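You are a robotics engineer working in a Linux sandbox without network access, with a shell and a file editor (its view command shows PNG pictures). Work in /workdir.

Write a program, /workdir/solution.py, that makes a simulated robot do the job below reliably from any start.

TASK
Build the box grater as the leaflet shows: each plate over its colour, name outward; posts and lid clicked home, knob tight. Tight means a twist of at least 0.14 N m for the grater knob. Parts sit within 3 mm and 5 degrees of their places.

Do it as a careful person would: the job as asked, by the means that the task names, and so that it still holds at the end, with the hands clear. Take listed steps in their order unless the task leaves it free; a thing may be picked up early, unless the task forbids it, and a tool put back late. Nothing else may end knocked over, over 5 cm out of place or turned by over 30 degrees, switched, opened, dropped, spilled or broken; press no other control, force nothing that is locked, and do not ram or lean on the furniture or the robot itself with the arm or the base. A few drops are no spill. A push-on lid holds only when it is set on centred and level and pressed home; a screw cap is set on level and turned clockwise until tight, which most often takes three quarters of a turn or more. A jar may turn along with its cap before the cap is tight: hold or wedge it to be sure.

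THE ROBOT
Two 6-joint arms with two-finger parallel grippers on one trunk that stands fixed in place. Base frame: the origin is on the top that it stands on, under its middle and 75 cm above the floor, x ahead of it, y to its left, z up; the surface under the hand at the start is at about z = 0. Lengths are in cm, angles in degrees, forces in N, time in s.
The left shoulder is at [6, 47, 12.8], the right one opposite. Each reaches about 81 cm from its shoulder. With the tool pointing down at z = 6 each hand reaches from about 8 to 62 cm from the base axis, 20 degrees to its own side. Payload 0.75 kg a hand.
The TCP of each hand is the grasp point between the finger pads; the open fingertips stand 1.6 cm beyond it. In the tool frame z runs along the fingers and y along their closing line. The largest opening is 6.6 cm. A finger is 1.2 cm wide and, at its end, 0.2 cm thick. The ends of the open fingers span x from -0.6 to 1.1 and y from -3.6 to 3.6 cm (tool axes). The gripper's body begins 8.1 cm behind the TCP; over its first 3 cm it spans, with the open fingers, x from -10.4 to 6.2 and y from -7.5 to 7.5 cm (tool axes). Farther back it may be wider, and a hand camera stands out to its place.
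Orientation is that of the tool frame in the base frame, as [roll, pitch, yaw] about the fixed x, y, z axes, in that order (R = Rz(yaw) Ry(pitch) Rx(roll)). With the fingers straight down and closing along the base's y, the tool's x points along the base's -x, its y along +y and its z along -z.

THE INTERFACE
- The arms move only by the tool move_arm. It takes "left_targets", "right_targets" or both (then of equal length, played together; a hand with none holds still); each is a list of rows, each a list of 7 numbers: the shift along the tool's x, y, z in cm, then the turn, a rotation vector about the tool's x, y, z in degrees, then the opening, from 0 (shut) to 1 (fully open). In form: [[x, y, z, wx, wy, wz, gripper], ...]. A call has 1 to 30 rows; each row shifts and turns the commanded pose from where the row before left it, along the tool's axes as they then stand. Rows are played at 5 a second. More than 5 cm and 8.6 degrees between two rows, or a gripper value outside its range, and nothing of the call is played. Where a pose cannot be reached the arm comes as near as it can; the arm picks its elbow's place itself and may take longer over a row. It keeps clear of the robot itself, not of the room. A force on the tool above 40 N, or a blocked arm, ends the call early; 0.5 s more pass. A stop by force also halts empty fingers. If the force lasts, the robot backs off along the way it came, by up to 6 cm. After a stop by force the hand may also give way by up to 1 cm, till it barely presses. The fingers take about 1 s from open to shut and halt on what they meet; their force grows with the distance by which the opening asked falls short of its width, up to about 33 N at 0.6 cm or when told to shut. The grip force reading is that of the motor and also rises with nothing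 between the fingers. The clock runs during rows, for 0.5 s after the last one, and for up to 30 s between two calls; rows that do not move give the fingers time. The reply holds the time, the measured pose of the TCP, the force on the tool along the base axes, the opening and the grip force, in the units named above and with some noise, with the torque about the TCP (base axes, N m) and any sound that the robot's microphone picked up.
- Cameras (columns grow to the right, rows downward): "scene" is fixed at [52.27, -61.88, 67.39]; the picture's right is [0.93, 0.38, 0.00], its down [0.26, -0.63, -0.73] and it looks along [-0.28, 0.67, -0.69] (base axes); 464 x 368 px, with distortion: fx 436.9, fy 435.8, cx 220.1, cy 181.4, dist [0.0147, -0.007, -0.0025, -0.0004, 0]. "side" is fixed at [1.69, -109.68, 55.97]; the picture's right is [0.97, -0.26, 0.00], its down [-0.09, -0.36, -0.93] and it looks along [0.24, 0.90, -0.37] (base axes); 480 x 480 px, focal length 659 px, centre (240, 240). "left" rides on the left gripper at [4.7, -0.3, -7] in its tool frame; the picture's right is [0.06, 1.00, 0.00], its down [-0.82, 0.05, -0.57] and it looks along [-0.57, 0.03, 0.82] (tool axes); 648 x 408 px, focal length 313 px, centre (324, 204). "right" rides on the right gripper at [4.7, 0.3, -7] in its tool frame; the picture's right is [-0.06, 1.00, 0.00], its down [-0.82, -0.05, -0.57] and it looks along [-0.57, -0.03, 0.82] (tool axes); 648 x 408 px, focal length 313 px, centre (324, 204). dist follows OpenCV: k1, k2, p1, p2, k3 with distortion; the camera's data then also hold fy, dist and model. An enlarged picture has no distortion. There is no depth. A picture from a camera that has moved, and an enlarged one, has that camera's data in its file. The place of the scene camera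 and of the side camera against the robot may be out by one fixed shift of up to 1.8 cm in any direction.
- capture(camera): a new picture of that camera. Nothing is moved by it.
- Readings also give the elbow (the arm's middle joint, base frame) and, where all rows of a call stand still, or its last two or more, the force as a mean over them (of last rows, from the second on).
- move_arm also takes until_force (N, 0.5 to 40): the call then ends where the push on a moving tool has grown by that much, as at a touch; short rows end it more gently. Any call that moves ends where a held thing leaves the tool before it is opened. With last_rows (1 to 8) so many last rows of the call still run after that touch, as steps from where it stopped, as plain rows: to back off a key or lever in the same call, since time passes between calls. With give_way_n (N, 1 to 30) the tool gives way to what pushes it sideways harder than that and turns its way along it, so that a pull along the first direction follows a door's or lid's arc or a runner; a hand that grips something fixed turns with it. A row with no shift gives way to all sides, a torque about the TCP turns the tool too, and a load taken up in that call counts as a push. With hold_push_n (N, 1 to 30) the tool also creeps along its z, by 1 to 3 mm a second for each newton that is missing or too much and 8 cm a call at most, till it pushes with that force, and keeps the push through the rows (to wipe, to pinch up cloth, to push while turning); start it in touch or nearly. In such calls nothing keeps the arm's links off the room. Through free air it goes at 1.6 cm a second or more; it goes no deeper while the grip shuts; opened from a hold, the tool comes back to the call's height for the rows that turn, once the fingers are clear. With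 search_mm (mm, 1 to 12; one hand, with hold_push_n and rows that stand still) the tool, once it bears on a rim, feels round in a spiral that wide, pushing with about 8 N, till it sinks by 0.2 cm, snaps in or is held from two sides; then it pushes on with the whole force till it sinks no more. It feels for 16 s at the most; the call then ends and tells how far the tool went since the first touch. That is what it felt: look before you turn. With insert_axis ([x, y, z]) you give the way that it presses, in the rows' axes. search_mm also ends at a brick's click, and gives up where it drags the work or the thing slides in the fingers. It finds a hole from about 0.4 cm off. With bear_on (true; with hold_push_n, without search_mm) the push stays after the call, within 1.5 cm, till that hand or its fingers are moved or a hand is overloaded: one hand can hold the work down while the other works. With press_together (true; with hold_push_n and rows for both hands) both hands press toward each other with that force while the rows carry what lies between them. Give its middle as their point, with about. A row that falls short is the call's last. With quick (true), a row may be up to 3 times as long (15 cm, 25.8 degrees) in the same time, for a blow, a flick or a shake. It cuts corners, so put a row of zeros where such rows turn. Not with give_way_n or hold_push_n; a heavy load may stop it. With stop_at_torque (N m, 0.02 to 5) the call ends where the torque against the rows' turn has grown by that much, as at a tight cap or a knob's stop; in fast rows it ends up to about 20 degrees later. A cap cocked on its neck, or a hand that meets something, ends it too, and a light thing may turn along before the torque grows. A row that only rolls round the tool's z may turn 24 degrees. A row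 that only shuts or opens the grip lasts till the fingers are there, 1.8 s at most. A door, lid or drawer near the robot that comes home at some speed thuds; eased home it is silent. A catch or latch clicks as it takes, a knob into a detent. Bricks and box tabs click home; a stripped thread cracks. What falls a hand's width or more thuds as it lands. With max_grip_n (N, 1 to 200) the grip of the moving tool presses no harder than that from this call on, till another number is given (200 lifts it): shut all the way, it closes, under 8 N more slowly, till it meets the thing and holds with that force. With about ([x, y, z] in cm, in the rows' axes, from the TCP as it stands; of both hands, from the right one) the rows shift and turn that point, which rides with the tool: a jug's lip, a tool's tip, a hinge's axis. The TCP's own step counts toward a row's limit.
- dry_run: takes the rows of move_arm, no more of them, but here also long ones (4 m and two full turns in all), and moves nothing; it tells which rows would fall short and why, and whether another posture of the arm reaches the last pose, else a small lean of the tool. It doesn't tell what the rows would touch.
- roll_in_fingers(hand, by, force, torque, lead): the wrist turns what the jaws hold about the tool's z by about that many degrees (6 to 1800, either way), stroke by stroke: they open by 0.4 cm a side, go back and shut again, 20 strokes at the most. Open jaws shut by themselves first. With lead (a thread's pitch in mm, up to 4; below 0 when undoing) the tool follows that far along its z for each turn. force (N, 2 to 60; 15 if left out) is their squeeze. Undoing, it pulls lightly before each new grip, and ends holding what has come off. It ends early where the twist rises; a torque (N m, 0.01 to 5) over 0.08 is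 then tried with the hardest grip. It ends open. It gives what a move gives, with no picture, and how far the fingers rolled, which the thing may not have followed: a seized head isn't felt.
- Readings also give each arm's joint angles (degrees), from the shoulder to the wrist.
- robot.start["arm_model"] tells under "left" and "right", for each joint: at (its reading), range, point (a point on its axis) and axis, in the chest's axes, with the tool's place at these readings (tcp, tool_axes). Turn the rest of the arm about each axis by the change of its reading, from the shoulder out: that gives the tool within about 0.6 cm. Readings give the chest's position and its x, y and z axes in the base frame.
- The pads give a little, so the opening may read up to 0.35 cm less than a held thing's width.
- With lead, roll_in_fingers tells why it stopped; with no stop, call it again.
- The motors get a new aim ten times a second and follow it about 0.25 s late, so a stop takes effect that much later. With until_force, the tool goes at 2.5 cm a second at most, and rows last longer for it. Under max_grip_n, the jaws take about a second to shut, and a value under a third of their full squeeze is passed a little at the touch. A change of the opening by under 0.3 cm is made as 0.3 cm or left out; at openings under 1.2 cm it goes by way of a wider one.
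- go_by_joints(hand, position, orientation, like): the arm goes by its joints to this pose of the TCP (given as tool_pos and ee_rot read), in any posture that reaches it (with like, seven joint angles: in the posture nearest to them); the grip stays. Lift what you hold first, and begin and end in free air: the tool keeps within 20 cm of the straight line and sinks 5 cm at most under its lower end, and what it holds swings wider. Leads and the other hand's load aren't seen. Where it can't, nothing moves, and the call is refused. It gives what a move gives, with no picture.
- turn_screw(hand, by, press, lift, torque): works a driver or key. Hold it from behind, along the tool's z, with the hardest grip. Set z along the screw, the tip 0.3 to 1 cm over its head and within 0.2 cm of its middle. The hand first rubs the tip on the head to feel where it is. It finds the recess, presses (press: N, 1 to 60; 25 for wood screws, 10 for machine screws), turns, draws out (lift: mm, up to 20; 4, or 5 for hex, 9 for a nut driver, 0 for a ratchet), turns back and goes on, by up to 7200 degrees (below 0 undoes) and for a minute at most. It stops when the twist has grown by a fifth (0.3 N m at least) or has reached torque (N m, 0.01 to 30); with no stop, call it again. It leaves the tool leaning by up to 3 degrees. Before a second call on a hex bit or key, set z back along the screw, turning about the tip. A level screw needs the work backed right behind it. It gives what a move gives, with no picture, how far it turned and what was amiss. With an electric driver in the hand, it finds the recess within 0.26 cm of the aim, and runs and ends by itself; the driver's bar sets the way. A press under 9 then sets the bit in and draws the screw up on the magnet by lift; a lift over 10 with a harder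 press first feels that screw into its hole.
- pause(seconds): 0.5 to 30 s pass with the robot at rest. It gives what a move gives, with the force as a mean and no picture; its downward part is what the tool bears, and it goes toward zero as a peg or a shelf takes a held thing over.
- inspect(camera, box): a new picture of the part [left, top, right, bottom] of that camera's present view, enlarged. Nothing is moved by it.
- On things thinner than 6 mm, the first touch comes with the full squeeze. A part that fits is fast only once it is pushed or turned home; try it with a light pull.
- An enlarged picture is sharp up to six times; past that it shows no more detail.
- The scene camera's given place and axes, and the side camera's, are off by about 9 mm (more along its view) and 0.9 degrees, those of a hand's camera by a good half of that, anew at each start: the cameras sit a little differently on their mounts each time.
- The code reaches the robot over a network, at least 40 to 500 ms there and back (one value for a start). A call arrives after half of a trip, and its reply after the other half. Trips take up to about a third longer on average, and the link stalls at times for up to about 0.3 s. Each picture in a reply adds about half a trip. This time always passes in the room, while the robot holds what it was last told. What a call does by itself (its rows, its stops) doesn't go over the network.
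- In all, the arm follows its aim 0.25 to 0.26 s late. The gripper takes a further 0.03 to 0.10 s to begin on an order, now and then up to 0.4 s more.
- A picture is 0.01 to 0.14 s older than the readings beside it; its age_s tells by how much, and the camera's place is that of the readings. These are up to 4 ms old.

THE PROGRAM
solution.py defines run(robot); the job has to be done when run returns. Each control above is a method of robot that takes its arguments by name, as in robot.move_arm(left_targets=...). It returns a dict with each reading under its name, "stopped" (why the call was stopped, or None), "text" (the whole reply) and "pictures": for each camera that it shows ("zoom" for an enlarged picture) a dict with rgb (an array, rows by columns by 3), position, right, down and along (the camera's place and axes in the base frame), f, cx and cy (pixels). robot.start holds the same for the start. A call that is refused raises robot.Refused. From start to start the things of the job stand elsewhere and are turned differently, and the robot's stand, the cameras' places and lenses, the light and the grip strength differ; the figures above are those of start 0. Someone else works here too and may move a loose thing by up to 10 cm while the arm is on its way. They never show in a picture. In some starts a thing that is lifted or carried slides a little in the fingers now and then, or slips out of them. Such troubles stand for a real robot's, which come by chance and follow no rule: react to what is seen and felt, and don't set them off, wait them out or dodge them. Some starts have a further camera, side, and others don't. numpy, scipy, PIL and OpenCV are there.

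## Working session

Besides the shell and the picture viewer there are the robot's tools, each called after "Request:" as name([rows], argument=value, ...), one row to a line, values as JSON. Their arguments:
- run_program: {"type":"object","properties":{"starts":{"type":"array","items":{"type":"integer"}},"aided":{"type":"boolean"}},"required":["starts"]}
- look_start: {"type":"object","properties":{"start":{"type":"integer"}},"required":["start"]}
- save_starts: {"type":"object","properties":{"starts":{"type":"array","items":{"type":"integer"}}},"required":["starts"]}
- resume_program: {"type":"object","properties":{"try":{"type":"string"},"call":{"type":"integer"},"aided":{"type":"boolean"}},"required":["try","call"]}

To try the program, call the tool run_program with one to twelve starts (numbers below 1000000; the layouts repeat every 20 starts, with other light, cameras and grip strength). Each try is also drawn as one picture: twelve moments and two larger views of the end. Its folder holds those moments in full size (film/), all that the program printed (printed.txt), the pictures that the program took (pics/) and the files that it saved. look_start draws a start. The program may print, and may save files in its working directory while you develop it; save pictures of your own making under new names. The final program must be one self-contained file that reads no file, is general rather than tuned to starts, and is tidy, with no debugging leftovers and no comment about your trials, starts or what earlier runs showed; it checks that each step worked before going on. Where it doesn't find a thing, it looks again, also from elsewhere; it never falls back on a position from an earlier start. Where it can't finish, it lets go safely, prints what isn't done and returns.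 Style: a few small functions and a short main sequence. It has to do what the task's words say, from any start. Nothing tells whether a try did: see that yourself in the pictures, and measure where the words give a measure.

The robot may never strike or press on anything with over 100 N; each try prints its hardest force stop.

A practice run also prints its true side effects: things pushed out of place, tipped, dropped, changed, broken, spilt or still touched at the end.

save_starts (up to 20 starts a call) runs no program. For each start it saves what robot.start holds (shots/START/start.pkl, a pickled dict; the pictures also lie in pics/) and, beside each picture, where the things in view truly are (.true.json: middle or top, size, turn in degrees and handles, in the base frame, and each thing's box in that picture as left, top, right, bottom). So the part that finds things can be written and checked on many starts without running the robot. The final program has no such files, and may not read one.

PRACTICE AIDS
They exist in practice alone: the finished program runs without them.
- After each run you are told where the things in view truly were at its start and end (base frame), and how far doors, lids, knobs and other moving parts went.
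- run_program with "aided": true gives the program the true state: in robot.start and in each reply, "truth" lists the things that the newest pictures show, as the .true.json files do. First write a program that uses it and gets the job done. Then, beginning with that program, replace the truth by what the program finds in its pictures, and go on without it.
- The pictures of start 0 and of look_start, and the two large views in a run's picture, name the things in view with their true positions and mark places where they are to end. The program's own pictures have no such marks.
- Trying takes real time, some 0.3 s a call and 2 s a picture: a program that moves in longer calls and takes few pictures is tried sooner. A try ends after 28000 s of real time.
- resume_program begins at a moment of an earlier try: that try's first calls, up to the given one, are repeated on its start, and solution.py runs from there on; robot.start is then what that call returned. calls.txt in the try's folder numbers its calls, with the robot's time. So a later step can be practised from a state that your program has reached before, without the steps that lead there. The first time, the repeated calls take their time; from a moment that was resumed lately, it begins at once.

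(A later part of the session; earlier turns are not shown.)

View /workdir/dev/m1.png

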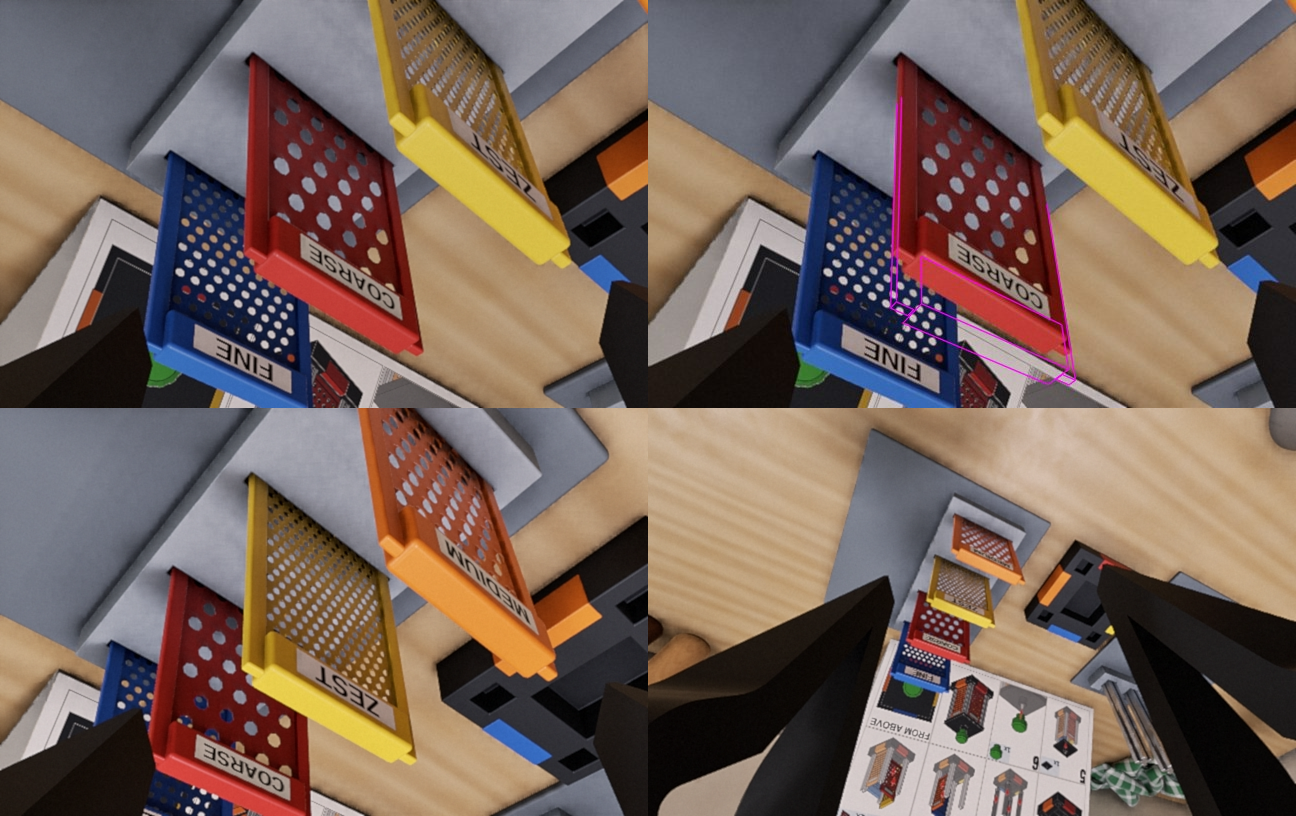

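```bash
cd /workdir; wc -l src/*.py; cat src/a_geometry.py src/b_parts.py
```

```text
  133 src/a_geometry.py
  148 src/b_parts.py
  164 src/c_vision.py
  300 src/d_arms.py
  136 src/e_find.py
  475 src/f_job.py
 1356 total
"""Builds the box grater in the leaflet's order: posts, plates, lid, knob.

The hand cameras find each part by matching a model of its edges. One hand carries the part
while the other looks at it over its place; it is then eased in, pressed home and checked.
Lengths are in cm, angles in degrees, forces in N; poses are 4 x 4 matrices.
"""
import re
from collections import namedtuple
from contextlib import suppress
from itertools import product, takewhile
from operator import itemgetter

import cv2
import numpy as np
from numpy.linalg import inv, norm
from scipy.optimize import least_squares
from scipy.spatial import ConvexHull
from scipy.spatial.transform import Rotation


class Trouble(Exception):
    """A step did not go as meant."""


# ---------------------------------------------------------------- geometry

ZERO = np.zeros(3)
DOWN = np.array([0, 0, -1.0])
first = itemgetter(0)


def rot(turn):
    return cv2.Rodrigues(np.radians(np.asarray(turn, float)))[0]


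def pose(shift=ZERO, turn=ZERO):
    T = np.eye(4)
    T[:3, :3], T[:3, 3] = rot(turn), shift
    return T


def unpose(T):
    """The shift and the rotation vector of a pose, as six numbers."""
    return np.concatenate([T[:3, 3], np.degrees(cv2.Rodrigues(T[:3, :3])[0][:, 0])])


def spin(angle, shift=ZERO):
    return pose(shift, [0, 0, angle])


def lift(T, height):
    return pose([0, 0, height]) @ T


def back(T, distance):
    return T @ pose([0, 0, -distance])


def flat(T):
    """The pose set level on the table."""
    return spin(np.degrees(np.arctan2(T[1, 0] - T[0, 1], T[0, 0] + T[1, 1])), [*T[:2, 3], 0])


def hand(point, azimuth, tilt):
    """A tool pose at a point: fingers down, the hand leaning by tilt toward its camera's azimuth."""
    return spin(azimuth, point) @ pose(turn=[0, tilt, 0]) @ np.diag([1, -1, -1, 1])


def apply(T, points):
    return np.asarray(points, float) @ T[:3, :3].T + T[:3, 3]


def lattice(xs, ys, zs):
    return np.array(list(product(xs, ys, zs)), float)


def between(A, B, n):
    step = unpose(inv(A) @ B)
    return [A @ pose(step[:3] * f, step[3:] * f) for f in np.arange(1, n + 1) / n]


def doubt(spread, at=np.eye(4)):
    """The covariance of a small motion with these spreads along and about the axes of a frame."""
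    R = at[:3, :3]
    A = np.block([[R, np.radians(np.cross(at[:3, 3], R.T).T)], [0 * R, R]])
    return A @ np.diag(np.square(spread)) @ A.T


# A solid is convex: an array of planes, all of them negative inside it.

def block(hx, hy, z0, z1, x=0, y=0):
    return np.array([[1, 0, 0, -x - hx], [-1, 0, 0, x - hx], [0, 1, 0, -y - hy],
                     [0, -1, 0, y - hy], [0, 0, 1, -z1], [0, 0, -1, z0]], float)


def drum(radius, z0, z1):
    sides = [[np.cos(a), np.sin(a), 0, -.96 * radius] for a in np.arange(12) * np.pi / 6]
    return np.array(sides + [[0, 0, 1, -z1], [0, 0, -1, z0]])


def hull(points):
    return np.unique(ConvexHull(points).equations.round(6), axis=0)


def placed(solids, T):
    return [planes @ inv(T) for planes in solids]


def hidden(points, eye, solids, grow=-.01):
    """Which points a solid hides from the eye."""
    out = np.zeros(len(points), bool)
    for planes in solids:
        slope = (eye - points) @ planes[:, :3].T + 1e-9
        cut = (grow - points @ planes[:, :3].T - planes[:, 3]) / slope
        out |= np.where(slope < 0, cut, 0).max(1).clip(0) < np.where(slope > 0, cut, 1).min(1).clip(None, 1)
    return out


def room(balls, solids):
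    """The least distance of balls (x, y, z, radius) from solids."""
    planes, starts = np.concatenate(solids), np.cumsum([0] + [len(s) for s in solids[:-1]])
    return (np.maximum.reduceat(balls[:, :3] @ planes[:, :3].T + planes[:, 3], starts, 1) - balls[:, 3:]).min()


def apart(a, b):
    """The least distance between two sets of balls."""
    return (norm(a[:, None, :3] - b[:, :3], axis=2) - a[:, None, 3] - b[:, 3]).min()


def moved(balls, T):
    return np.column_stack([apply(T, balls[:, :3]), balls[:, 3]])


# ---------------------------------------------------------------- the parts

def loop(points):
    return list(zip(points, np.roll(points, -1, 0)))


def rect(hx, hy, z, x=0, y=0):
    return loop([(x - hx, y - hy, z), (x + hx, y - hy, z), (x + hx, y + hy, z), (x - hx, y + hy, z)])


def ring(radius, z, n=16):
    return loop([apply(spin(360 * k / n), [1.013 * radius, 0, z]) for k in range(n)])


def uprights(edges, z):
    return [(a, (a[0], a[1], z)) for a, _ in edges]


def fourfold(edges):
    return [apply(spin(90 * k), edge) for k in range(4) for edge in edges]


class Shape:
    """Edges to look for, solids that hide them, round stretches on the z axis, and solids to keep clear of."""

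    def __init__(self, edges, solids, bulk, drums=(), piece=2.0):
        cuts = [np.linspace(a, b, int(np.ceil(norm(b - a) / piece)) + 1) for a, b in np.array(edges, float)]
        self.edges = np.array([pair for cut in cuts for pair in zip(cut, cut[1:])])
        self.solids, self.bulk, self.drums = solids + [drum(*d) for d in drums], bulk, drums

    def outline(self, eye):
        """The edges, with the flanks that the round stretches show to the eye."""
        far, azimuth = np.hypot(*eye[:2]), np.degrees(np.arctan2(eye[1], eye[0]))
        flanks = [apply(spin(azimuth + side * np.degrees(np.arccos(r / far))), [(r, 0, z), (r, 0, (z0 + z1) / 2)])
                  for r, z0, z1 in self.drums if r < far for side in (-1, 1) for z in (z0, z1)]
        return np.array([*self.edges, *flanks])

    def plus(self, other, T):
        """This shape with another one standing on it."""
        drums = [*self.drums, *[(r, z0 + T[2, 3], z1 + T[2, 3]) for r, z0, z1 in other.drums]]
        return Shape([*self.edges, *apply(T, other.edges)], self.solids + placed(other.solids, T),
                     self.bulk + placed(other.bulk, T), drums)


RIB = [(.9, -.3, 16), (.5, -.3, 16), (.5, .3, 16), (.9, .3, 16), (.9, .9, 16), (.3, .9, 16)]
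BASE = Shape(rect(6.6, 6.6, 2.95) + rect(3.02, 3.02, 2.95)
             + fourfold(rect(.94, .94, 2.95, 4.5, 4.5) + [rect(.65, 2.8, 3.02, 5.96)[k] for k in (0, 2, 3)]
                        + [((6.6, y, 2.9), (6.6, y, .4)) for y in (-2.8, 2.8, 6.58)]),
             [block(6.58, 6.58, 0, 2.95)], [block(6.6, 6.6, 0, 3)])
POST = Shape(fourfold([((.88, .88, 0), (.88, .88, 16)), ((.88, -.88, .04), (.88, .88, .04)), *zip(RIB, RIB[1:])]
                      + [((.9, y, 1.6), (.9, y, 16)) for y in (-.3, .3)] + [((.88, -.88, 1.58), (.88, .88, 1.58))]),
             [block(.5, .5, 0, 16), block(.87, .87, .05, 1.6)]
             + [block(.28, .28, 0, 16, x, y) for x, y in product((-.59, .59), repeat=2)],
             [block(.9, .9, 0, 16)], piece=1.6)
PLATE = Shape(rect(.57, 3.22, 12.97) + uprights(rect(.57, 3.22, 12.97), 10.85) + rect(.58, 3.22, 10.83)[1::2]
              + rect(.18, 3.93, .02) + uprights(rect(.18, 3.93, .02), 12.9)
              + rect(.18, .33, 12.95, 0, -3.6) + rect(.18, .33, 12.95, 0, 3.6),
              [block(.56, 3.2, 10.85, 12.95), block(.17, 3.92, .03, 12.9)], [block(.6, 3.95, 0, 13)], piece=1.6)
LID = Shape(rect(5.77, 5.77, 1.28) + rect(5.79, 5.79, .02) + uprights(rect(5.78, 5.78, 1.28), 0)
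            + ring(1.3, 1.32) + ring(1.3, 2.97) + ring(1.17, 3.1) + ring(.34, 4.3, 8),
            [block(5.75, 5.75, .03, 1.26)], [block(5.8, 5.8, 0, 1.3), block(1.3, 1.3, 1.3, 4.3)],
            [(1.3, 1.3, 2.95), (.4, 3.1, 4.25)])
KNOB = Shape(ring(.55, 0, 8) + ring(1.3, .02) + ring(1.3, 1.25) + ring(2.35, 1.9) + ring(2.35, 3.35) + ring(1.85, 3.8),
             [drum(1.85, 2, 3.78)], [block(2.4, 2.4, 0, 3.8)], [(1.3, .03, 1.25), (2.35, 1.93, 3.33)])
POST_SLOTS = [pose([0, y, .8]) for y in (7.5, 2.5, -2.5, -7.5)]
POST_RACK = Shape(rect(2, 10, 2.8), [block(1.95, 9.95, 0, 2.75)], [])
for slot in POST_SLOTS:
    POST_RACK = POST_RACK.plus(POST, slot)

SIDES = ['blue', 'yellow', 'red', 'orange']     # the base's colours, anticlockwise from its x axis
SQUARE = (0, 90, 180, 270)
Grasp = namedtuple('Grasp', 'T width')


class Part:
    """A thing to find and handle. T is its pose, or None while that is unknown; held, its pose in the hand.

    marks: points on it with their colour; body: points that fill it; turns: its symmetries;
    rests: ways in which it may stand; falls: ways in which it may lie after a fall;
    grasps: holds that can put it in place; spares: holds that can only pass it on.
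    """

    def __init__(self, name, shape, marks, body, rests, falls=(), turns=(0,), grasps=(), spares=(), girth=1.4):
        self.name, self.shape, self.marks, self.turns = name, shape, marks, [spin(a) for a in turns]
        self.rests, self.falls, self.grasps, self.spares = rests, list(falls), list(grasps), list(spares)
        self.balls = np.column_stack([body, np.full(len(body), girth)])
        self.middle, self.T, self.last, self.held, self.tried = np.mean(body, 0), None, None, None, []


def grasps(height, width, azimuths, tilts, short=0, y=0):
    return [Grasp(back(hand([0, y, height], a, t), short), width) for t in tilts for a in azimuths]


def turned(T, azimuths):
    return [spin(a) @ T for a in azimuths]


def lying(middle, height, tilts, step):
    """Poses of a part that has tipped over, with that point of its axis at this height."""
    return [T for t in tilts for T in turned(pose([0, 0, height], [0, t, 0]) @ pose([0, 0, -middle]), range(0, 360, step))]


def new_base():
    marks = [(apply(spin(a), lattice([5.6, 6.3], [-2, 0, 2], [3])), colour) for a, colour in zip(SQUARE, SIDES)]
    marks.append((np.concatenate([apply(spin(a), lattice([4.2], [-3.3, -2, 0, 2], [3])) for a in SQUARE]), 'dark'))
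    return Part('base', BASE, marks, lattice([-6, 6], [-6, 6], [0, 3]), turned(pose(), range(0, 360, 6)),
                grasps=[Grasp(spin(a) @ hand([4.8, 0, 3], b, 0), 3.6) for a in SQUARE for b in (90, 270)])


def new_post_rack():
    return Part('post rack', POST_RACK, [(lattice([-1.5, 1.5], [-9, -5, 0, 5, 9], [2.8]), 'grey')],
                lattice([0], [-8, 8], [2, 16]), turned(pose(), range(-30, 31, 3)))


def new_post():
    body = lattice([0], [0], range(1, 16, 2))
    return Part('post', POST, [(body, 'any')], body, turned(pose([0, 0, .8]), range(0, 90, 10)),
                lying(8, 1.3, [90], 4) + lying(8, 3.3, [90], 4), SQUARE,
                grasps(5.5, 1.8, SQUARE, (55, 50, 60)) + grasps(8.5, 1.8, SQUARE, (40, 25))
                + grasps(5.5, 1.8, SQUARE, (60, 70), .9) + grasps(8.5, 1.8, SQUARE, (60, 70), .9),
                [g for z in (13, 10, 2) for g in grasps(z, 1.8, SQUARE, (90, 70, 110), .8)])


def new_plate(colour):
    marks = [(np.vstack([lattice([0], [-2, 0, 2], [12.8]), lattice([0], [-3.5, 3.5], [5, 7, 9, 11])]), colour)]
    pinches = [Grasp(hand([0, y, 11.9], a, 90) @ spin(b) @ pose(turn=[0, lean, 0]) @ pose([0, 0, -1.55]), 2.1)
               for lean in (0, -20, 20, -35, 35) for y in (-2.2, 2.2) for a in (0, 180) for b in (90, 270)]
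    rims = grasps(.8, .4, (90, 270), [180]) + [g for z in (2, 6) for g in grasps(z, .4, [90], [90], y=3) + grasps(z, .4, [270], [90], y=-3)]
    return Part(colour + ' plate', PLATE, marks, lattice([0], [-2.8, 0, 2.8], [1, 3.7, 6.5, 9.2, 12]),
                turned(pose([0, 0, .8]), range(150, 211, 5)), lying(6.5, .8, [90], 6) + lying(6.5, 3.5, [90, 60, 30], 12),
                grasps=grasps(12, 1.2, (270, 90), (10, 15, 20, 25, 30, 0)), spares=pinches + rims)


def new_lid():
    spots = [-4.8, -1.6, 1.6, 4.8]
    return Part('lid', LID, [(lattice(spots, spots, [1.3]), 'dark')], lattice(spots, spots, [.7]),
                turned(pose([0, 0, .6]), range(0, 90, 4)), lying(0, 2, [15], 12) + lying(1.3, 2.6, [180, 155], 12), SQUARE,
                grasps(3.05, 2.6, range(0, 360, 15), (45, 35, 25)),
                [Grasp(spin(a) @ hand([5.2, 0, .65], 0, 90) @ spin(b), 1.3) for a in SQUARE for b in (90, 270)])


def new_knob():
    return Part('knob', KNOB, [(lattice([-1.3, 0, 1.3], [-1.3, 0, 1.3], [2.6]), 'green')], lattice([0], [0], [1.5, 2.3]),
                [pose([0, 0, .4]), pose([0, 0, 4.2], [180, 0, 0])], lying(2.6, 2.7, [90, 55], 20), range(0, 360, 20),
                grasps(3, 4.7, range(0, 360, 30), (45, 30, 0)),
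                grasps(1.9, 4.7, range(0, 360, 30), (180, 160, 140)) + grasps(2.6, 4.7, range(0, 360, 30), [90]), 2.4)
```

```bash
cd /workdir; cat src/c_vision.py src/e_find.py
```

```text
# ---------------------------------------------------------------- vision

HUES = {'blue': (216, -6, 20, .45), 'yellow': (47, 10, 10, .55), 'red': (358, 3, 13, .45),
        'orange': (23, 11, 10, .62), 'green': (112, 0, 35, .15)}    # hue, its shift in glare, its width, least saturation
Fit = namedtuple('Fit', 'T cov share count')


class View:
    """A picture with its camera's pose C and the solids of the hands that may be in it."""

    def __init__(self, picture, C, screens):
        self.rgb, self.f, self.C, self.screens = picture['rgb'], picture['f'], C, screens
        self.centre = np.array([picture['cx'], picture['cy']]) - .5
        self.size = np.array(self.rgb.shape[1::-1])
        self.even = np.sqrt(self.rgb.astype(np.float32) + 4)
        soft = cv2.GaussianBlur(self.rgb.astype(np.float32) / 255, (0, 0), 1)
        self.hsv = np.moveaxis(cv2.cvtColor(soft, cv2.COLOR_RGB2HSV), -1, 0)

    def pixel(self, points):
        x = (points - self.C[:3, 3]) @ self.C[:3, :3]
        return x[..., :2] / np.maximum(x[..., 2:], .5) * self.f + self.centre

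    def inside(self, u):
        return ((u > 2) & (u < self.size - 3)).all(-1)

    def read(self, layer, u, *depth):
        column, row = np.moveaxis(np.rint(u).clip(0, self.size - 1).astype(int), -1, 0)
        return layer[(row, column, *depth)] * self.inside(u)

    def colour(self, name):
        """For each pixel, from 0 to 1, how well it has that colour."""
        H, S, V = self.hsv
        if name == 'any':
            return np.full_like(V, .5)
        if name == 'dark':
            return np.clip(1.8 - 3 * V, 0, 1)
        if name == 'grey':
            return np.clip(2 - 5 * S, 0, 1) * np.clip(6 * V - .3, 0, 1)
        (hue, shift, width, least), glare = HUES[name], np.clip(10 * V - 9, 0, 1)
        return (np.exp(-(((H - hue - shift * glare + 180) % 360 - 180) / width) ** 4)
                * np.clip((S + .15 * glare - least) * 8 + .5, 0, 1) * np.clip(6.4 * V - .5, 0, 1))

    def lines(self):
        """For six directions, how much better than its surroundings each pixel lies on such an edge."""
        dy, dx = np.gradient(cv2.GaussianBlur(self.even, (0, 0), 1), axis=(0, 1))
        across = np.stack([norm(dy * np.cos(a) - dx * np.sin(a), axis=2) for a in np.arange(6) * np.pi / 6], -1)
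        edge = np.maximum(across - np.roll(across, 3, 2), 0).astype(np.float32) ** 2
        near = cv2.GaussianBlur(cv2.dilate(edge / (edge + .06), np.ones((3, 3))), (0, 0), 1.2)
        return near - .6 * cv2.GaussianBlur(near, (0, 0), 12)

    def unscreened(self, others):
        """For each pixel, whether it shows none of the hands and none of the other solids."""
        u = lattice(range(4, self.size[0], 8), range(4, self.size[1], 8), [0])[:, :2]
        rays = apply(self.C, 80 * np.column_stack([(u - self.centre) / self.f, np.ones(len(u))]))
        free = ~hidden(rays, self.C[:3, 3], self.screens + others).reshape(-1, len(range(4, self.size[1], 8))).T
        return cv2.resize(free.astype(np.float32), tuple(self.size.tolist()))


def visible(shape, view, T, others=()):
    """The shape's pieces of edge that the view shows."""
    eye = apply(inv(T), view.C[:3, 3])
    edges = shape.outline(eye)
    u = view.pixel(apply(T, edges))
    edges = edges[view.inside(u).all(1) & (norm(u[:, 1] - u[:, 0], axis=1) > 3)]
    for f in (.15, .85):
        points = edges[:, 0] * f + edges[:, 1] * (1 - f)
        edges = edges[~hidden(points, eye, shape.solids) & ~hidden(apply(T, points), view.C[:3, 3], [*others, *view.screens])]
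    return edges


def trace(shape, view, T, cov, others, keep=6):
    """For each visible piece of edge: how a motion shifts it, and offsets, strengths and noise of edges near it."""
    edges = visible(shape, view, T, others)
    if not len(edges):
        return np.zeros((0, 6)), np.zeros((0, keep)), np.zeros((0, keep)), np.zeros(0)
    middle = edges.mean(1)
    ray = middle - apply(inv(T), view.C[:3, 3])
    normal = np.cross(edges[:, 1] - edges[:, 0], ray)
    normal /= norm(normal, axis=1, keepdims=True)
    J, pixel = np.column_stack([normal, np.radians(np.cross(middle, normal))]), norm(ray, axis=1) / view.f
    reach = 3 * np.sqrt((J @ cov * J).sum(1)) + .08 + 2 * pixel
    step = max(.7 * pixel.mean(), reach.max() / 60)
    offsets = np.arange(-reach.max() - 4 * step, reach.max() + 4 * step, step)
    along = np.linspace(edges[:, 0], edges[:, 1], 11, axis=1)[:, 1:-1]
    u = view.pixel(apply(T, along[:, :, None] + offsets[:, None] * normal[:, None, None])).astype(np.float32)
    blur = max(.8, .8 * step / pixel.mean(), .015 / pixel.mean())
    strip = cv2.remap(cv2.GaussianBlur(view.even, (0, 0), blur), u.reshape(-1, len(offsets), 2), None,
                      cv2.INTER_LINEAR, borderMode=cv2.BORDER_REPLICATE).reshape(len(edges), 9, -1, 3).mean(1)
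    slope = norm(strip[:, 2:] - strip[:, :-2], axis=2) * blur * pixel.mean() / step
    a, b, c, offsets = slope[:, :-2], slope[:, 1:-1], slope[:, 2:], offsets[2:-2]
    strength = b ** 2 / (b ** 2 + .09) * np.sqrt(b / (b + .6)) * ((b > a) & (b >= c) & (abs(offsets) < reach[:, None]))
    peak = offsets + step * np.clip(.5 * (a - c) / np.minimum(a - 2 * b + c, -1e-6), -1, 1)
    best = np.argsort(-strength, 1)[:, :keep]
    return J, np.take_along_axis(peak, best, 1), np.take_along_axis(strength, best, 1), np.maximum(.03, .7 * pixel)


def fit(shape, views, T, cov, others=(), scales=(1, .25, .06, 0)):
    """The pose near T at which the shape's edges lie on those of the views, and the share of them that do."""
    rng, x, weight = np.random.default_rng(0), np.zeros(6), inv(cov)
    for scale in scales:
        here, search = T @ pose(x[:3], x[3:]), cov * scale ** 2
        J, peak, strength, noise = map(np.concatenate, zip(*[trace(shape, v, here, search, others) for v in views]))
        if len(J) < 8:
            return Fit(T, cov, 0, len(J))
        spread = np.sqrt((J @ search * J).sum(1))

        def agree(moves, width):
            return strength * np.exp(-.5 * ((peak - (moves @ J.T)[..., None]) / width[:, None]) ** 2)

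        def score(moves, width):
            return agree(moves, width).max(2).sum(1) - .25 * ((moves + x) @ weight * (moves + x)).sum(1)

        moves = np.vstack([np.zeros(6), rng.multivariate_normal(np.zeros(6), 1.3 * search, int(4000 * scale))])
        moves = moves[np.r_[0, np.argsort(-score(moves, np.hypot(noise, .15 * spread)))[:60]]]
        for blur in (.2, .15, .1, .07, .05, .03, .02, .01, 0, 0):
            width = np.hypot(noise, blur * spread)
            pull = agree(moves, 1.5 * width) ** 2
            pull /= (pull.sum(2, keepdims=True) + .02) * 2 * width[:, None] ** 2
            covs = inv((pull.sum(2)[:, None] * J.T) @ J + weight)
            moves = np.einsum('mjk,mk->mj', covs, (pull * peak).sum(2) @ J - weight @ x)
        best = score(moves, np.hypot(1.5 * noise, .05 * spread)).argmax()
        x = unpose(pose(x[:3], x[3:]) @ pose(moves[best, :3], moves[best, 3:]))
    share = (agree(moves[best], 1.5 * noise).max(1) > .2).mean()
    return Fit(T @ pose(x[:3], x[3:]), covs[best], share, len(J))


def tint(part, view, free, T):
    """How well the free pixels have the part's colours where the pose puts them."""
    return np.mean([view.read(view.colour(name) * free, view.pixel(apply(T, points))).mean() for points, name in part.marks])


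def name_forward(view, T):
    """A plate's pose, turned so that its x axis leaves the face with the pale name label."""
    side = np.sign(apply(inv(T), view.C[:3, 3])[0])
    label, beside = (np.median(view.read(view.hsv[1], view.pixel(apply(T, lattice([.6 * side], ys, [11.5, 11.9, 12.3])))))
                     for ys in (np.arange(-1.5, 1.6, .2), [-2.9, -2.7, 2.7, 2.9]))
    return T if (label < .75 * beside) == (side > 0) else T @ spin(180)


def guesses(part, view, free, spot, reach, count):
    """The likeliest resting poses of the part around a spot, by its colours and edges."""
    rests = part.rests if part.last is None else part.rests + part.falls
    shifts = lattice(*[np.arange(-reach, reach + .1, .5)] * 2, [0]) + [*spot[:2], 0]
    shifts[:, 0] = shifts[:, 0].clip(3, 56)
    lines, scores = view.lines() * free[..., None], []
    layers = [cv2.GaussianBlur(view.colour(name), (0, 0), 1.5) * free for _, name in part.marks]
    for rest in rests:
        eye = apply(inv(rest), view.C[:3, 3] - shifts.mean(0))
        edges = part.shape.outline(eye)
        edges = edges[~hidden(edges.mean(1), eye, part.shape.solids)]
        edges = edges[np.linspace(0, len(edges) - 1, 60).astype(int)]
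        a, b = (view.pixel(apply(rest, edges[:, k]) + shifts[:, None]) for k in (0, 1))
        direction = np.rint(np.arctan2(*(b - a).T[::-1]).T * 6 / np.pi).astype(int) % 6
        colours = [view.read(layer, view.pixel(apply(rest, points) + shifts[:, None])).mean(1)
                   for layer, (points, _) in zip(layers, part.marks)]
        scores.append(2 * view.read(lines, (a + b) / 2, direction).mean(1) + np.mean(colours, 0))
    scores, probes, found = np.array(scores), np.vstack([ZERO, 2 * part.middle]), []
    for k, n in zip(*np.unravel_index(np.argsort(-scores, None)[:3000], scores.shape)):
        T = pose(shifts[n]) @ rests[k]
        if len(found) < count and all(norm(apply(T, probes) - apply(other, probes)) > 2 for other in found):
            found.append(T)
    return found


# ---------------------------------------------------------------- finding things

TABLE = lattice([19, 41], [-44, -22, 0, 22, 44], [0])      # spots whose views cover what the arms can reach


def match(cell, part, views, T, spread):
    return fit(part.shape, views, T, doubt(spread, pose(part.middle)), cell.screens(part))


def lose(part, reason):
    part.last, part.T = part.T, None
    raise Trouble(reason)


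def find(cell, part, view, spot, reach=14, count=6, also=()):
    """The part's pose where the picture shows it around a spot, else None."""
    twins = [p for p in cell.parts if p.name == part.name and p is not part and p.T is not None]
    free = view.unscreened([s for p in twins for s in placed(p.shape.bulk, p.T)])
    spread = [.5, .5, .5, 3, 3, 4] if part.last is None else [.8, .8, .8, 6, 6, 6]
    fits = [match(cell, part, [view], T, spread) for T in [*also, *guesses(part, view, free, spot, reach, count)]]
    score, k = max((f.share * min(1, f.count / 30) * tint(part, view, free, f.T), k) for k, f in enumerate(fits))
    return fits[k].T if score > .25 else None


def confirm(cell, part, view, spread=(.5, .5, .4, 2, 2, 3), share=.65):
    """Takes the part's pose anew from a picture that should show it."""
    seen = match(cell, part, [view], part.T, spread)
    if seen.share < share:
        lose(part, f'the {part.name} is not where it was')
    part.T = seen.T


def free_arm(cell, spot):
    """The nearest empty hand; the other one makes room for it."""
    arm = min((a for a in cell.arms if not a.part), key=lambda a: norm(a.shoulder - spot))
    cell.park(arm.mate)
    return arm


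def examine(cell, arm, part, T):
    """Takes a closer look at a part that seems to be at that pose."""
    middle = apply(T, part.middle)
    part.T = T
    try:
        view = cell.look(arm, apply(T, part.shape.edges[:, 0]), 180 + 45 * arm.sign, 20, 28, part, 25)
        T = find(cell, part, view, middle, 6, 4, [T])
        if T is None or norm(apply(T, part.middle) - middle) > 3.5:
            raise Trouble(f'that is not the {part.name}')
        part.T = name_forward(view, T) if part.shape is PLATE else T
        confirm(cell, part, view, [.2, .2, .2, 1, 1, 1], .65 if abs(part.T[2, 2]) > .98 else .8)
        part.T = lift(part.T, max(0, -apply(part.T, part.shape.edges)[..., 2].min()))
    except Trouble:
        part.T = None


def search(cell, parts, middle):
    """Looks for the parts around a spot, then all over the table."""
    for spot in [np.array([*middle[:2], 0]), *sorted(TABLE, key=lambda spot: norm(spot - middle))]:
        missing = [part for part in parts if part.T is None]
        if not missing:
            return
        arm = free_arm(cell, spot)
        with suppress(Trouble):
            view = cell.look(arm, spot + lattice([-9, 9], [-9, 9], [2]), 180 + 30 * arm.sign, 0, 44, margin=300)
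            for part in missing:
                T = find(cell, part, view, spot)
                if T is not None:
                    examine(cell, free_arm(cell, T[:3, 3]), part, T)
    for part in parts:
        if part.T is None:
            raise Trouble(f'the {part.name} is not to be found')


def find_again(cell, part):
    """Looks for a part that has gone missing, first where it was."""
    examine(cell, free_arm(cell, part.last[:3, 3]), part, part.last)
    search(cell, [part], apply(part.last, part.middle))


def calibrate(cell):
    """Both hands look at the base from all sides, which tells how their joints and cameras are really set."""
    base, sights = cell.grater, []
    for arm, views in ((cell.right, [(170, 0), (150, 15), (225, 25), (285, 25), (310, 5), (240, -5)]),
                       (cell.left, [(150, 15), (110, 40), (75, 45), (40, 20), (95, 5)])):
        cell.park(arm.mate)
        for azimuth, tilt in views:
            view = cell.look(arm, apply(base.T, base.balls[:, :3]), azimuth, tilt, 31, base, 30)
            T = find(cell, base, view, base.T[:3, 3], 5, 2)
            seen = match(cell, base, [view], base.T if T is None else T, [.2, .2, .4, 2, 2, 2])
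            if seen.share > .8:
                weight = np.linalg.cholesky(inv(seen.cov + doubt([.03, .03, .03, .06, .06, .06]))).T
                sights.append((cell.arms.index(arm), arm.read, inv(view.C) @ seen.T, weight))

    def misfit(x):
        settings, B = x[3:].reshape(2, 4, 3), spin(x[2], [*x[:2], 0])
        eyes = [cell.arms[k].tool(q + settings[k, :2].ravel()) @ cell.arms[k].given_mount @ pose(*settings[k, 2:])
                for k, q, _, _ in sights]
        return np.concatenate([x[3:] / np.tile([1, .4, .4, 2, 2, 3] + [.4] * 6, 2)]
                              + [weight @ unpose(inv(eye @ T) @ B) for eye, (_, _, T, weight) in zip(eyes, sights)])

    best = least_squares(misfit, np.r_[unpose(base.T)[[0, 1, 5]], np.zeros(24)], loss='soft_l1', f_scale=2)
    if (abs(best.fun[24:]).reshape(-1, 6).max(1) < 8).sum() < 9:
        lose(base, 'the views of the base do not agree')
    for arm, settings in zip(cell.arms, best.x[3:].reshape(2, 4, 3)):
        arm.zero, arm.mount = settings[:2].ravel(), arm.given_mount @ pose(*settings[2:])
    base.T = spin(best.x[2], [*best.x[:2], 0])


def find_base(cell):
    search(cell, [cell.grater], (cell.left.T + cell.right.T)[:3, 3] / 2)
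    cell.grater.T = flat(cell.grater.T)
    calibrate(cell)


def survey(cell):
    """Finds the parts to either side of the base, and from them the boards and the leaflet's stand."""
    middle = cell.grater.T[:3, 3]
    rack, lid, knob = new_post_rack(), new_lid(), new_knob()
    plates = {colour: new_plate(colour) for colour in SIDES}
    cell.parts, cell.boards = [cell.grater, rack, lid, knob, *plates.values()], []
    search(cell, [rack, lid], middle + [2, 22, 0])
    search(cell, [knob], middle + [2, 34, 0])
    cell.boards = [block(40, 20, 0, 2.8, middle[0], middle[1] - 28)]      # the plates' feet are hidden in their rack
    search(cell, plates.values(), middle + [2, -18, 0])
    row = flat(plates['blue'].T)
    row[:2, 3] = np.mean([plate.T[:2, 3] for plate in plates.values()], 0)
    cell.boards = (placed([block(11.5, 5, 0, 2.8), block(13, 12, 0, .8, 0, 4)], row)
                   + placed([block(2, 10, 0, 2.8), block(13, 12, 0, .8, -8.5)], flat(rack.T)))
    cell.fixtures = cell.boards + [np.vstack([block(30, 60, 0, 27, 70), [-.81, 0, .59, .81 * (rack.T[0, 3] + 5.5)]])]
    posts = [new_post() for _ in POST_SLOTS]
    for post, slot in zip(posts, POST_SLOTS):
        post.T = flat(rack.T) @ slot
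    cell.parts[1:2] = posts
    return posts, plates, lid, knob
```

```bash
cd /workdir; cat src/d_arms.py
```

```text
# ---------------------------------------------------------------- the arms

LIMITS = np.array([[-20, 76], [-45, 69], [22, 148], [-174, 174], [8, 125], [-174, 174]])
STIFFNESS = np.array([1.3, 4.28, 4.06, 1.09, 1.6, .44])     # of the joints, N m a degree
DRAG = np.array([.3, .19, .18, .08, .07, .31])              # the lead, in degrees, that overcomes their friction
FINGERTIP = np.array([0, 0, 1.6])
FINGER = [(.3, .8, .9), (.7, -1, 1.2), (1.2, -3.5, 1.8), (1.4, -6.2, 2.2)]
PALM = [(x, y, -10.3, 2.8) for x in (3.6, -.5) for y in (-5, 0, 5)] + [
    (-4.5, 0, -10.5, 3.2), (-7.8, 0, -11, 3.4), (4.7, 0, -7.5, 1.3), (0, 0, -15, 4.5), (0, 0, -20, 4.5)]


def hand_balls(gap):
    return np.array([(0, side * (gap / 2 + y), z, r) for side in (-1, 1) for y, z, r in FINGER] + PALM)


def hand_solids(gap):
    sections = (1.6, -.7, .8, .3), (-3, -1.5, 1.8, 1.8), (-6.5, -2, 2.6, 3.4)
    fingers = [hull([(x, side * (gap / 2 + .2 + y), z) for z, *xs, thick in sections for x in xs for y in (0, thick)])
               for side in (-1, 1)]
    return fingers + [block(3.3, 7.5, -14, -8.3, .7), block(4.5, 3, -14, -8.1, -6), block(4, 4, -24, -12)]


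def camera_pose(picture):
    T = pose(picture['position'])
    T[:3, :3] = Rotation.from_matrix(np.column_stack([picture[k] for k in ('right', 'down', 'along')])).as_matrix()
    return T


def bounded(aims):
    return np.clip(aims, -174.7, LIMITS[:, 1] + .7)


class Arm:
    """One arm. Its joints are soft, so the motors are aimed beyond them to bear weight, friction and pushes."""

    def __init__(self, robot, side, sounds):
        self.robot, self.side, self.sign, self.sounds = robot, side, 1 if side == 'right' else -1, sounds
        self.shoulder = np.array([6, -47 * self.sign, 12.8])
        self.zero, self.bias, self.push = np.zeros(6), np.zeros(6), ZERO
        self.jaw, self.part, self.width, self.mate, self.aim = 1.0, None, 0, None, None
        self.take(robot.start)
        self.mount = self.given_mount = inv(self.T) @ camera_pose(robot.start['pictures'][side])

    def links(self, q):
        """The poses of the elbow, the wrist and the tool."""
        elbow = spin(self.sign * q[0], self.shoulder) @ pose(turn=[0, q[1], 0]) @ pose([5.95, 0, 30], [0, q[2], 0])
        wrist = elbow @ spin(self.sign * q[3], [0, 0, 30]) @ pose(turn=[0, q[4], 0])
        return elbow, wrist, wrist @ spin(self.sign * q[5], [0, 0, 19.98])

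    def tool(self, q):
        return self.links(q)[2]

    def joints(self, T):
        """The joint angles for a pose of the tool, or None."""
        x, y, z = T[:3, 3] - 19.98 * T[:3, 2] - self.shoulder
        upper, crook = np.hypot(5.95, 30), np.arctan2(5.95, 30)
        cosine = (x * x + y * y + z * z - upper ** 2 - 900) / (60 * upper)
        if abs(cosine) > 1:
            return None
        bend = np.arccos(cosine)
        rise = np.arctan2(np.hypot(x, y), z) - np.arctan2(30 * np.sin(bend), upper + 30 * cosine)
        q = np.degrees([np.arctan2(y, x), rise - crook, bend + crook])
        M = (rot([0, 0, q[0]]) @ rot([0, q[1] + q[2], 0])).T @ T[:3, :3]
        wrist = np.arctan2([M[1, 2], np.hypot(M[0, 2], M[1, 2]), M[2, 1]], [M[0, 2], M[2, 2], -M[2, 0]])
        return np.concatenate([q, np.degrees(wrist)]) * [self.sign, 1, 1, self.sign, 1, self.sign]

    def slack(self, q):
        """How far, in degrees, the motors keep from where the arm stops being useful."""
        if q is None:
            return -99
        aim = q - self.zero + self.bias
        return (np.minimum(aim - LIMITS[:, 0], LIMITS[:, 1] - aim) * [2, 1, 1, 1, 1, 1]).min()

    def sag(self, q, force=ZERO, tip=ZERO):
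        """How far the motors' aims must lie beyond the joints to bear the arm and push with the tip."""
        def energy(q):
            elbow, wrist, T = self.links(q)
            return 4.87 * elbow[2, 3] + 8.03 * wrist[2, 3] + 52.2 * T[2, 2] - 6.3 * T[2, 0] + apply(T, tip) @ force
        return np.array([energy(q + d) - energy(q - d) for d in .05 * np.eye(6)]) * 5.73 / STIFFNESS

    def take(self, reply):
        T = pose(reply[self.side + '_tool_pos'])
        T[:3, :3] = Rotation.from_euler('xyz', reply[self.side + '_ee_rot'], degrees=True).as_matrix()
        q = self.joints(T)
        self.read = np.delete(reply[self.side + '_joint angles'], 2) if q is None else q
        self.gap, self.twist = reply[self.side + '_opening'], reply[self.side + '_torque'][2]
        self.sounds.update(re.findall('snap|pop', ' '.join(re.findall('^heard.*', reply['text'], re.M))))

    @property
    def q(self):
        return self.read + self.zero

    @property
    def T(self):
        return self.tool(self.q)

    def balls(self, q, gap=None):
        """Balls that cover the hand, the arm and the load; with a gap, those of the empty hand so far open."""
        elbow, wrist, T = self.links(q)
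        crook = apply(elbow @ pose(turn=[0, -q[2], 0]), [-5.95, 0, 0])
        arm = np.r_[np.linspace(wrist[:3, 3], elbow[:3, 3], 6), np.linspace(crook, self.shoulder, 6)[:3]]
        load = [moved(self.part.balls, T @ self.part.held)] if self.part and not gap else []
        return np.vstack([moved(hand_balls(gap or max(self.gap, 6.6 * self.jaw)), T), np.c_[arm, [4] * 9], *load])

    def sync(self):
        """Gives the motors an aim that is known: the one that keeps the arm where it is."""
        aim = bounded(self.read + self.sag(self.read) + self.bias)
        T = self.tool(aim)
        self.take(self.robot.go_by_joints(hand=self.side, position=T[:3, 3].tolist(), orientation=Rotation.from_matrix(
            T[:3, :3]).as_euler('xyz', degrees=True).tolist()))
        self.aim, self.push = aim, ZERO

    def play(self, rows, **how):
        for k in range(0, len(rows), 30):
            targets = [[*map(float, row), self.jaw] for row in rows[k:k + 30]]
            reply = self.robot.move_arm(**{self.side + '_targets': targets}, **how)
            self.take(reply)
            if reply['stopped'] or 'out of reach' in reply['text']:
                self.aim = None
                raise Trouble(reply['stopped'] or 'the arm fell short')

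    def follow(self, path, forces=None, tip=ZERO):
        """Goes through joint angles, a row each. With forces it ends pushing, else at rest."""
        if any(q is None for q in path):
            raise Trouble('out of reach')
        if self.aim is None:
            self.sync()
        at, aims, rows = self.q, [self.aim], []
        for k, q in enumerate(path):
            way = np.sign(q - at) * (abs(q - at) > .04)
            at, sag = np.where(way, q, at), self.sag(q, ZERO if forces is None else forces[k], tip)
            calm = q - self.zero + self.bias + sag
            aims.append(calm + way * (DRAG + .46 * abs(sag)))
        aims = bounded(aims + [aims[-1]] * 2 + [calm] * (forces is None))
        poses = [self.tool(q) for q in aims]
        for A, B in zip(poses, poses[1:]):
            step = unpose(inv(A) @ B)
            steps = [A, *between(A, B, int(max(norm(step[:3]) / 4.8, norm(step[3:]) / 8.4)) + 1)]
            rows += [unpose(inv(P) @ Q) for P, Q in zip(steps, steps[1:])]
        self.play(rows)
        self.aim, self.push = aims[-1], ZERO if forces is None else forces[-1]
        if forces is None:
            self.bias = self.bias + .25 * np.clip(path[-1] - self.q, -.5, .5) * abs(way)

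    def line(self, T, pace=1.5):
        """Goes straight toward a pose, as far as the arm reaches."""
        step, least = unpose(inv(self.T) @ T), min(-3, self.slack(self.q) - 1)
        path = map(self.joints, between(self.T, T, int(max(norm(step[:3]), norm(step[3:]) / 3) / pace) + 1))
        self.follow(list(takewhile(lambda q: self.slack(q) > least, path)) or [self.q])

    def settle(self, T, tip=ZERO, within=(.12, .12, .12)):
        """Goes to a pose and corrects until the tip is there."""
        if self.slack(self.joints(T)) < -3:
            raise Trouble('out of reach')
        for _ in range(8):
            self.line(T)
            if norm((apply(T, tip) - apply(self.T, tip)) / within) < 1:
                break

    def guide(self, steps, tip=ZERO):
        """Moves in contact. Each step is a pose, the force with which the tip pushes there, and a count of rows."""
        path, forces, at = [], [self.push], self.T
        for T, force, n in steps:
            path += [self.joints(P @ pose(-tip)) for P in between(at @ pose(tip), T @ pose(tip), n)]
            forces += list(np.linspace(forces[-1], force, n + 1)[1:])
            at = T
        self.follow(path, forces[1:], tip)

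    def relax(self):
        self.guide([(self.T, ZERO, 3)])

    def roll(self, angle, pace, **how):
        """Turns the last joint alone to an angle, so many degrees a row."""
        turn = angle - self.aim[5]
        rows = int(abs(turn) / pace) + 1
        self.play([[0, 0, 0, 0, 0, self.sign * turn / rows]] * rows, **how)
        self.aim[5] = angle

    def grip(self, gap):
        self.jaw = min(1.0, gap / 6.6)
        self.play([np.zeros(6)])

    def snap(self, points=None, margin=15):
        """A picture of the hand's camera, enlarged around the points if some are given."""
        if points is None:
            picture = self.robot.capture(camera=self.side)['pictures'][self.side]
        else:
            x, middle = apply(inv(self.T @ self.mount), points), np.array([324, 204])
            u = x[:, :2] / np.maximum(x[:, 2:], 1) * 313 + middle
            half = middle * np.clip(max((np.ptp(u, axis=0) / 2 + margin) / middle), 1 / 6, 1)
            centre = np.clip((u.min(0) + u.max(0)) / 2, half, 2 * middle - half)
            box = [int(v) for v in (*(centre - half), *(centre + half))]
            picture = self.robot.inspect(camera=self.side, box=box)['pictures']['zoom']
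        q = self.joints(camera_pose(picture) @ inv(self.given_mount))
        self.read = self.read if q is None else q
        return View(picture, self.T @ self.mount, [s for a in (self, self.mate) for s in placed(hand_solids(a.gap), a.T)])


class Cell:
    """Both arms, what is known to stand around them, and the ways between."""

    def __init__(self, robot):
        self.sounds = set()
        self.arms = self.left, self.right = Arm(robot, 'left', self.sounds), Arm(robot, 'right', self.sounds)
        self.left.mate, self.right.mate = self.right, self.left
        self.room = [block(200, 200, -50, 0), block(5, 5, 0, 100, -1), block(200, 20, 0, 200, 0, 78.5)]
        self.room += [s for arm in self.arms for s in placed([drum(10, -13, -10), drum(6, -10, 2)], pose(arm.shoulder))]
        self.fixtures = [block(22, 45, 0, 17, 36, -5), block(20, 60, 0, 27, 70)]     # unseen yet
        self.grater, self.boards, self.tops = new_base(), [], []
        self.parts = [self.grater]

    def obstacles(self, but=None):
        standing = [p for p in self.parts if p.T is not None and p is not but]
        return self.room + self.fixtures + [s for p in standing for s in placed(p.shape.bulk, p.T)]

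    def screens(self, but=None):
        standing = [p for p in self.parts if p.T is not None and p is not but]
        return self.boards + [s for p in standing for s in placed(p.shape.solids, p.T)]

    def gauge(self, arm):
        """A function that tells how clear of everything the arm is at given joint angles."""
        solids, mate = self.obstacles(), arm.mate.balls(arm.mate.q)

        def clearance(q):
            balls = arm.balls(q)
            return min(room(balls, solids), apart(balls, mate) - 1)
        return clearance

    def route(self, arm, T):
        """Joint angles, close together, along a free way to the pose."""
        start, goal, clearance, rng = arm.q, arm.joints(T), self.gauge(arm), np.random.default_rng(1)
        if arm.slack(goal) < 0 or clearance(goal) < -.3:
            raise Trouble('no room for the hand')
        ends = [(q, clearance(q) - .3) for q in (start, goal)]

        def leg(a, b):
            return list(np.linspace(a, b, int((abs(a - b) * [1, 1, .8, .5, .5, .3]).max() / 1.5) + 2)[1:])

        def free(path, need):
            return all(clearance(q) >= min(need, *(c + need * abs(q - end).max() / 15 for end, c in ends))
                       for q in rng.permutation(path))

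        def detour(q, need, k):
            P = arm.tool(q)
            for _ in range(20):
                shift = rng.normal(0, min(k / 3, 5), 3) + [0, 0, rng.uniform(0, min(3 + 2 * k, 18))]
                via = arm.joints(pose(shift) @ P @ pose([0, 0, -rng.uniform(0, min(k, 12))], rng.normal(0, k / 2, 3)))
                if arm.slack(via) > 0 and free(leg(q, via), need):
                    return via
            return q

        for need in (2, 1, .4):
            outs, ins = [start], [goal]
            for k in range(1, 25):
                for a, b in [(a, ins[-1]) for a in outs] + [(outs[-1], b) for b in ins[:-1]]:
                    if free(leg(a, b), need):
                        return [start] + leg(start, a) + leg(a, b) + leg(b, goal)
                outs.append(detour(start, need, k))
                ins.append(detour(goal, need, k))
        raise Trouble('no free way')

    def travel(self, arm, T):
        path = np.array(self.route(arm, T))
        poses = [arm.tool(q) for q in path]
        steps = np.array([unpose(inv(A) @ B) for A, B in zip(poses, poses[1:])])
        way = np.r_[0, np.cumsum(np.maximum(norm(steps[:, :3], axis=1), norm(steps[:, 3:], axis=1) / 2.2) + 1e-6)]
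        rows = np.arange(1, int(way[-1] / 2.8) + 3)
        done = np.cumsum(np.minimum(3, np.minimum(rows, rows[::-1])))
        arm.follow(np.column_stack([np.interp(done / done[-1] * way[-1], way, angles) for angles in path.T]))

    def park(self, arm):
        T = hand([33, -31 * arm.sign, 31], 180 + 25 * arm.sign, 15)
        if norm(arm.T[:3, 3] - T[:3, 3]) > 2:
            self.travel(arm, T)

    def look(self, arm, points, azimuth, tilt, distance, at=None, margin=15):
        """Moves a camera as near as can be to that view of the points, and takes the picture."""
        arm.jaw, places = 1.0, []
        clearance, screens = self.gauge(arm), self.obstacles(at)[1:] + placed(hand_solids(arm.mate.gap), arm.mate.T)
        options = lattice(range(-90, 91, 10), range(-40, 21, 10), (-4, 0, 3, 6, 10))
        for cost, (swing, lean, farther) in sorted(zip((abs(options) / [15, 12, 4]).sum(1), options.tolist())):
            if len(places) > 3 and cost > min(places)[0] + 1:
                break
            sight = apply(arm.mount, [0, -min(6.5, .3 * (distance + farther)), .96 * (distance + farther)])
            T = hand(points.mean(0), azimuth + swing, tilt + lean) @ pose(-sight)
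            if arm.slack(arm.joints(T)) > 3 and clearance(arm.joints(T)) > 2:
                places.append((cost + 12 * hidden(points, (T @ arm.mount)[:3, 3], screens, .1).mean(), len(places), T))
        if not places:
            raise Trouble('no place to look from')
        self.travel(arm, min(places)[2])
        return arm.snap(points, margin)

    def ease(self, arm, poses, gap, solids):
        """How comfortably, up to 2, the hand takes these poses among the solids; not at all below 0."""
        path = [arm.joints(T) for T in poses]
        reach = min(2, min(map(arm.slack, path)) / 10)
        space = min(2, *(room(arm.balls(q, gap), solids) + .3 for q in path)) if reach > -.5 else -5
        return 2 * reach * space / (reach + space) if min(reach, space) > 0 else min(reach, space)
```

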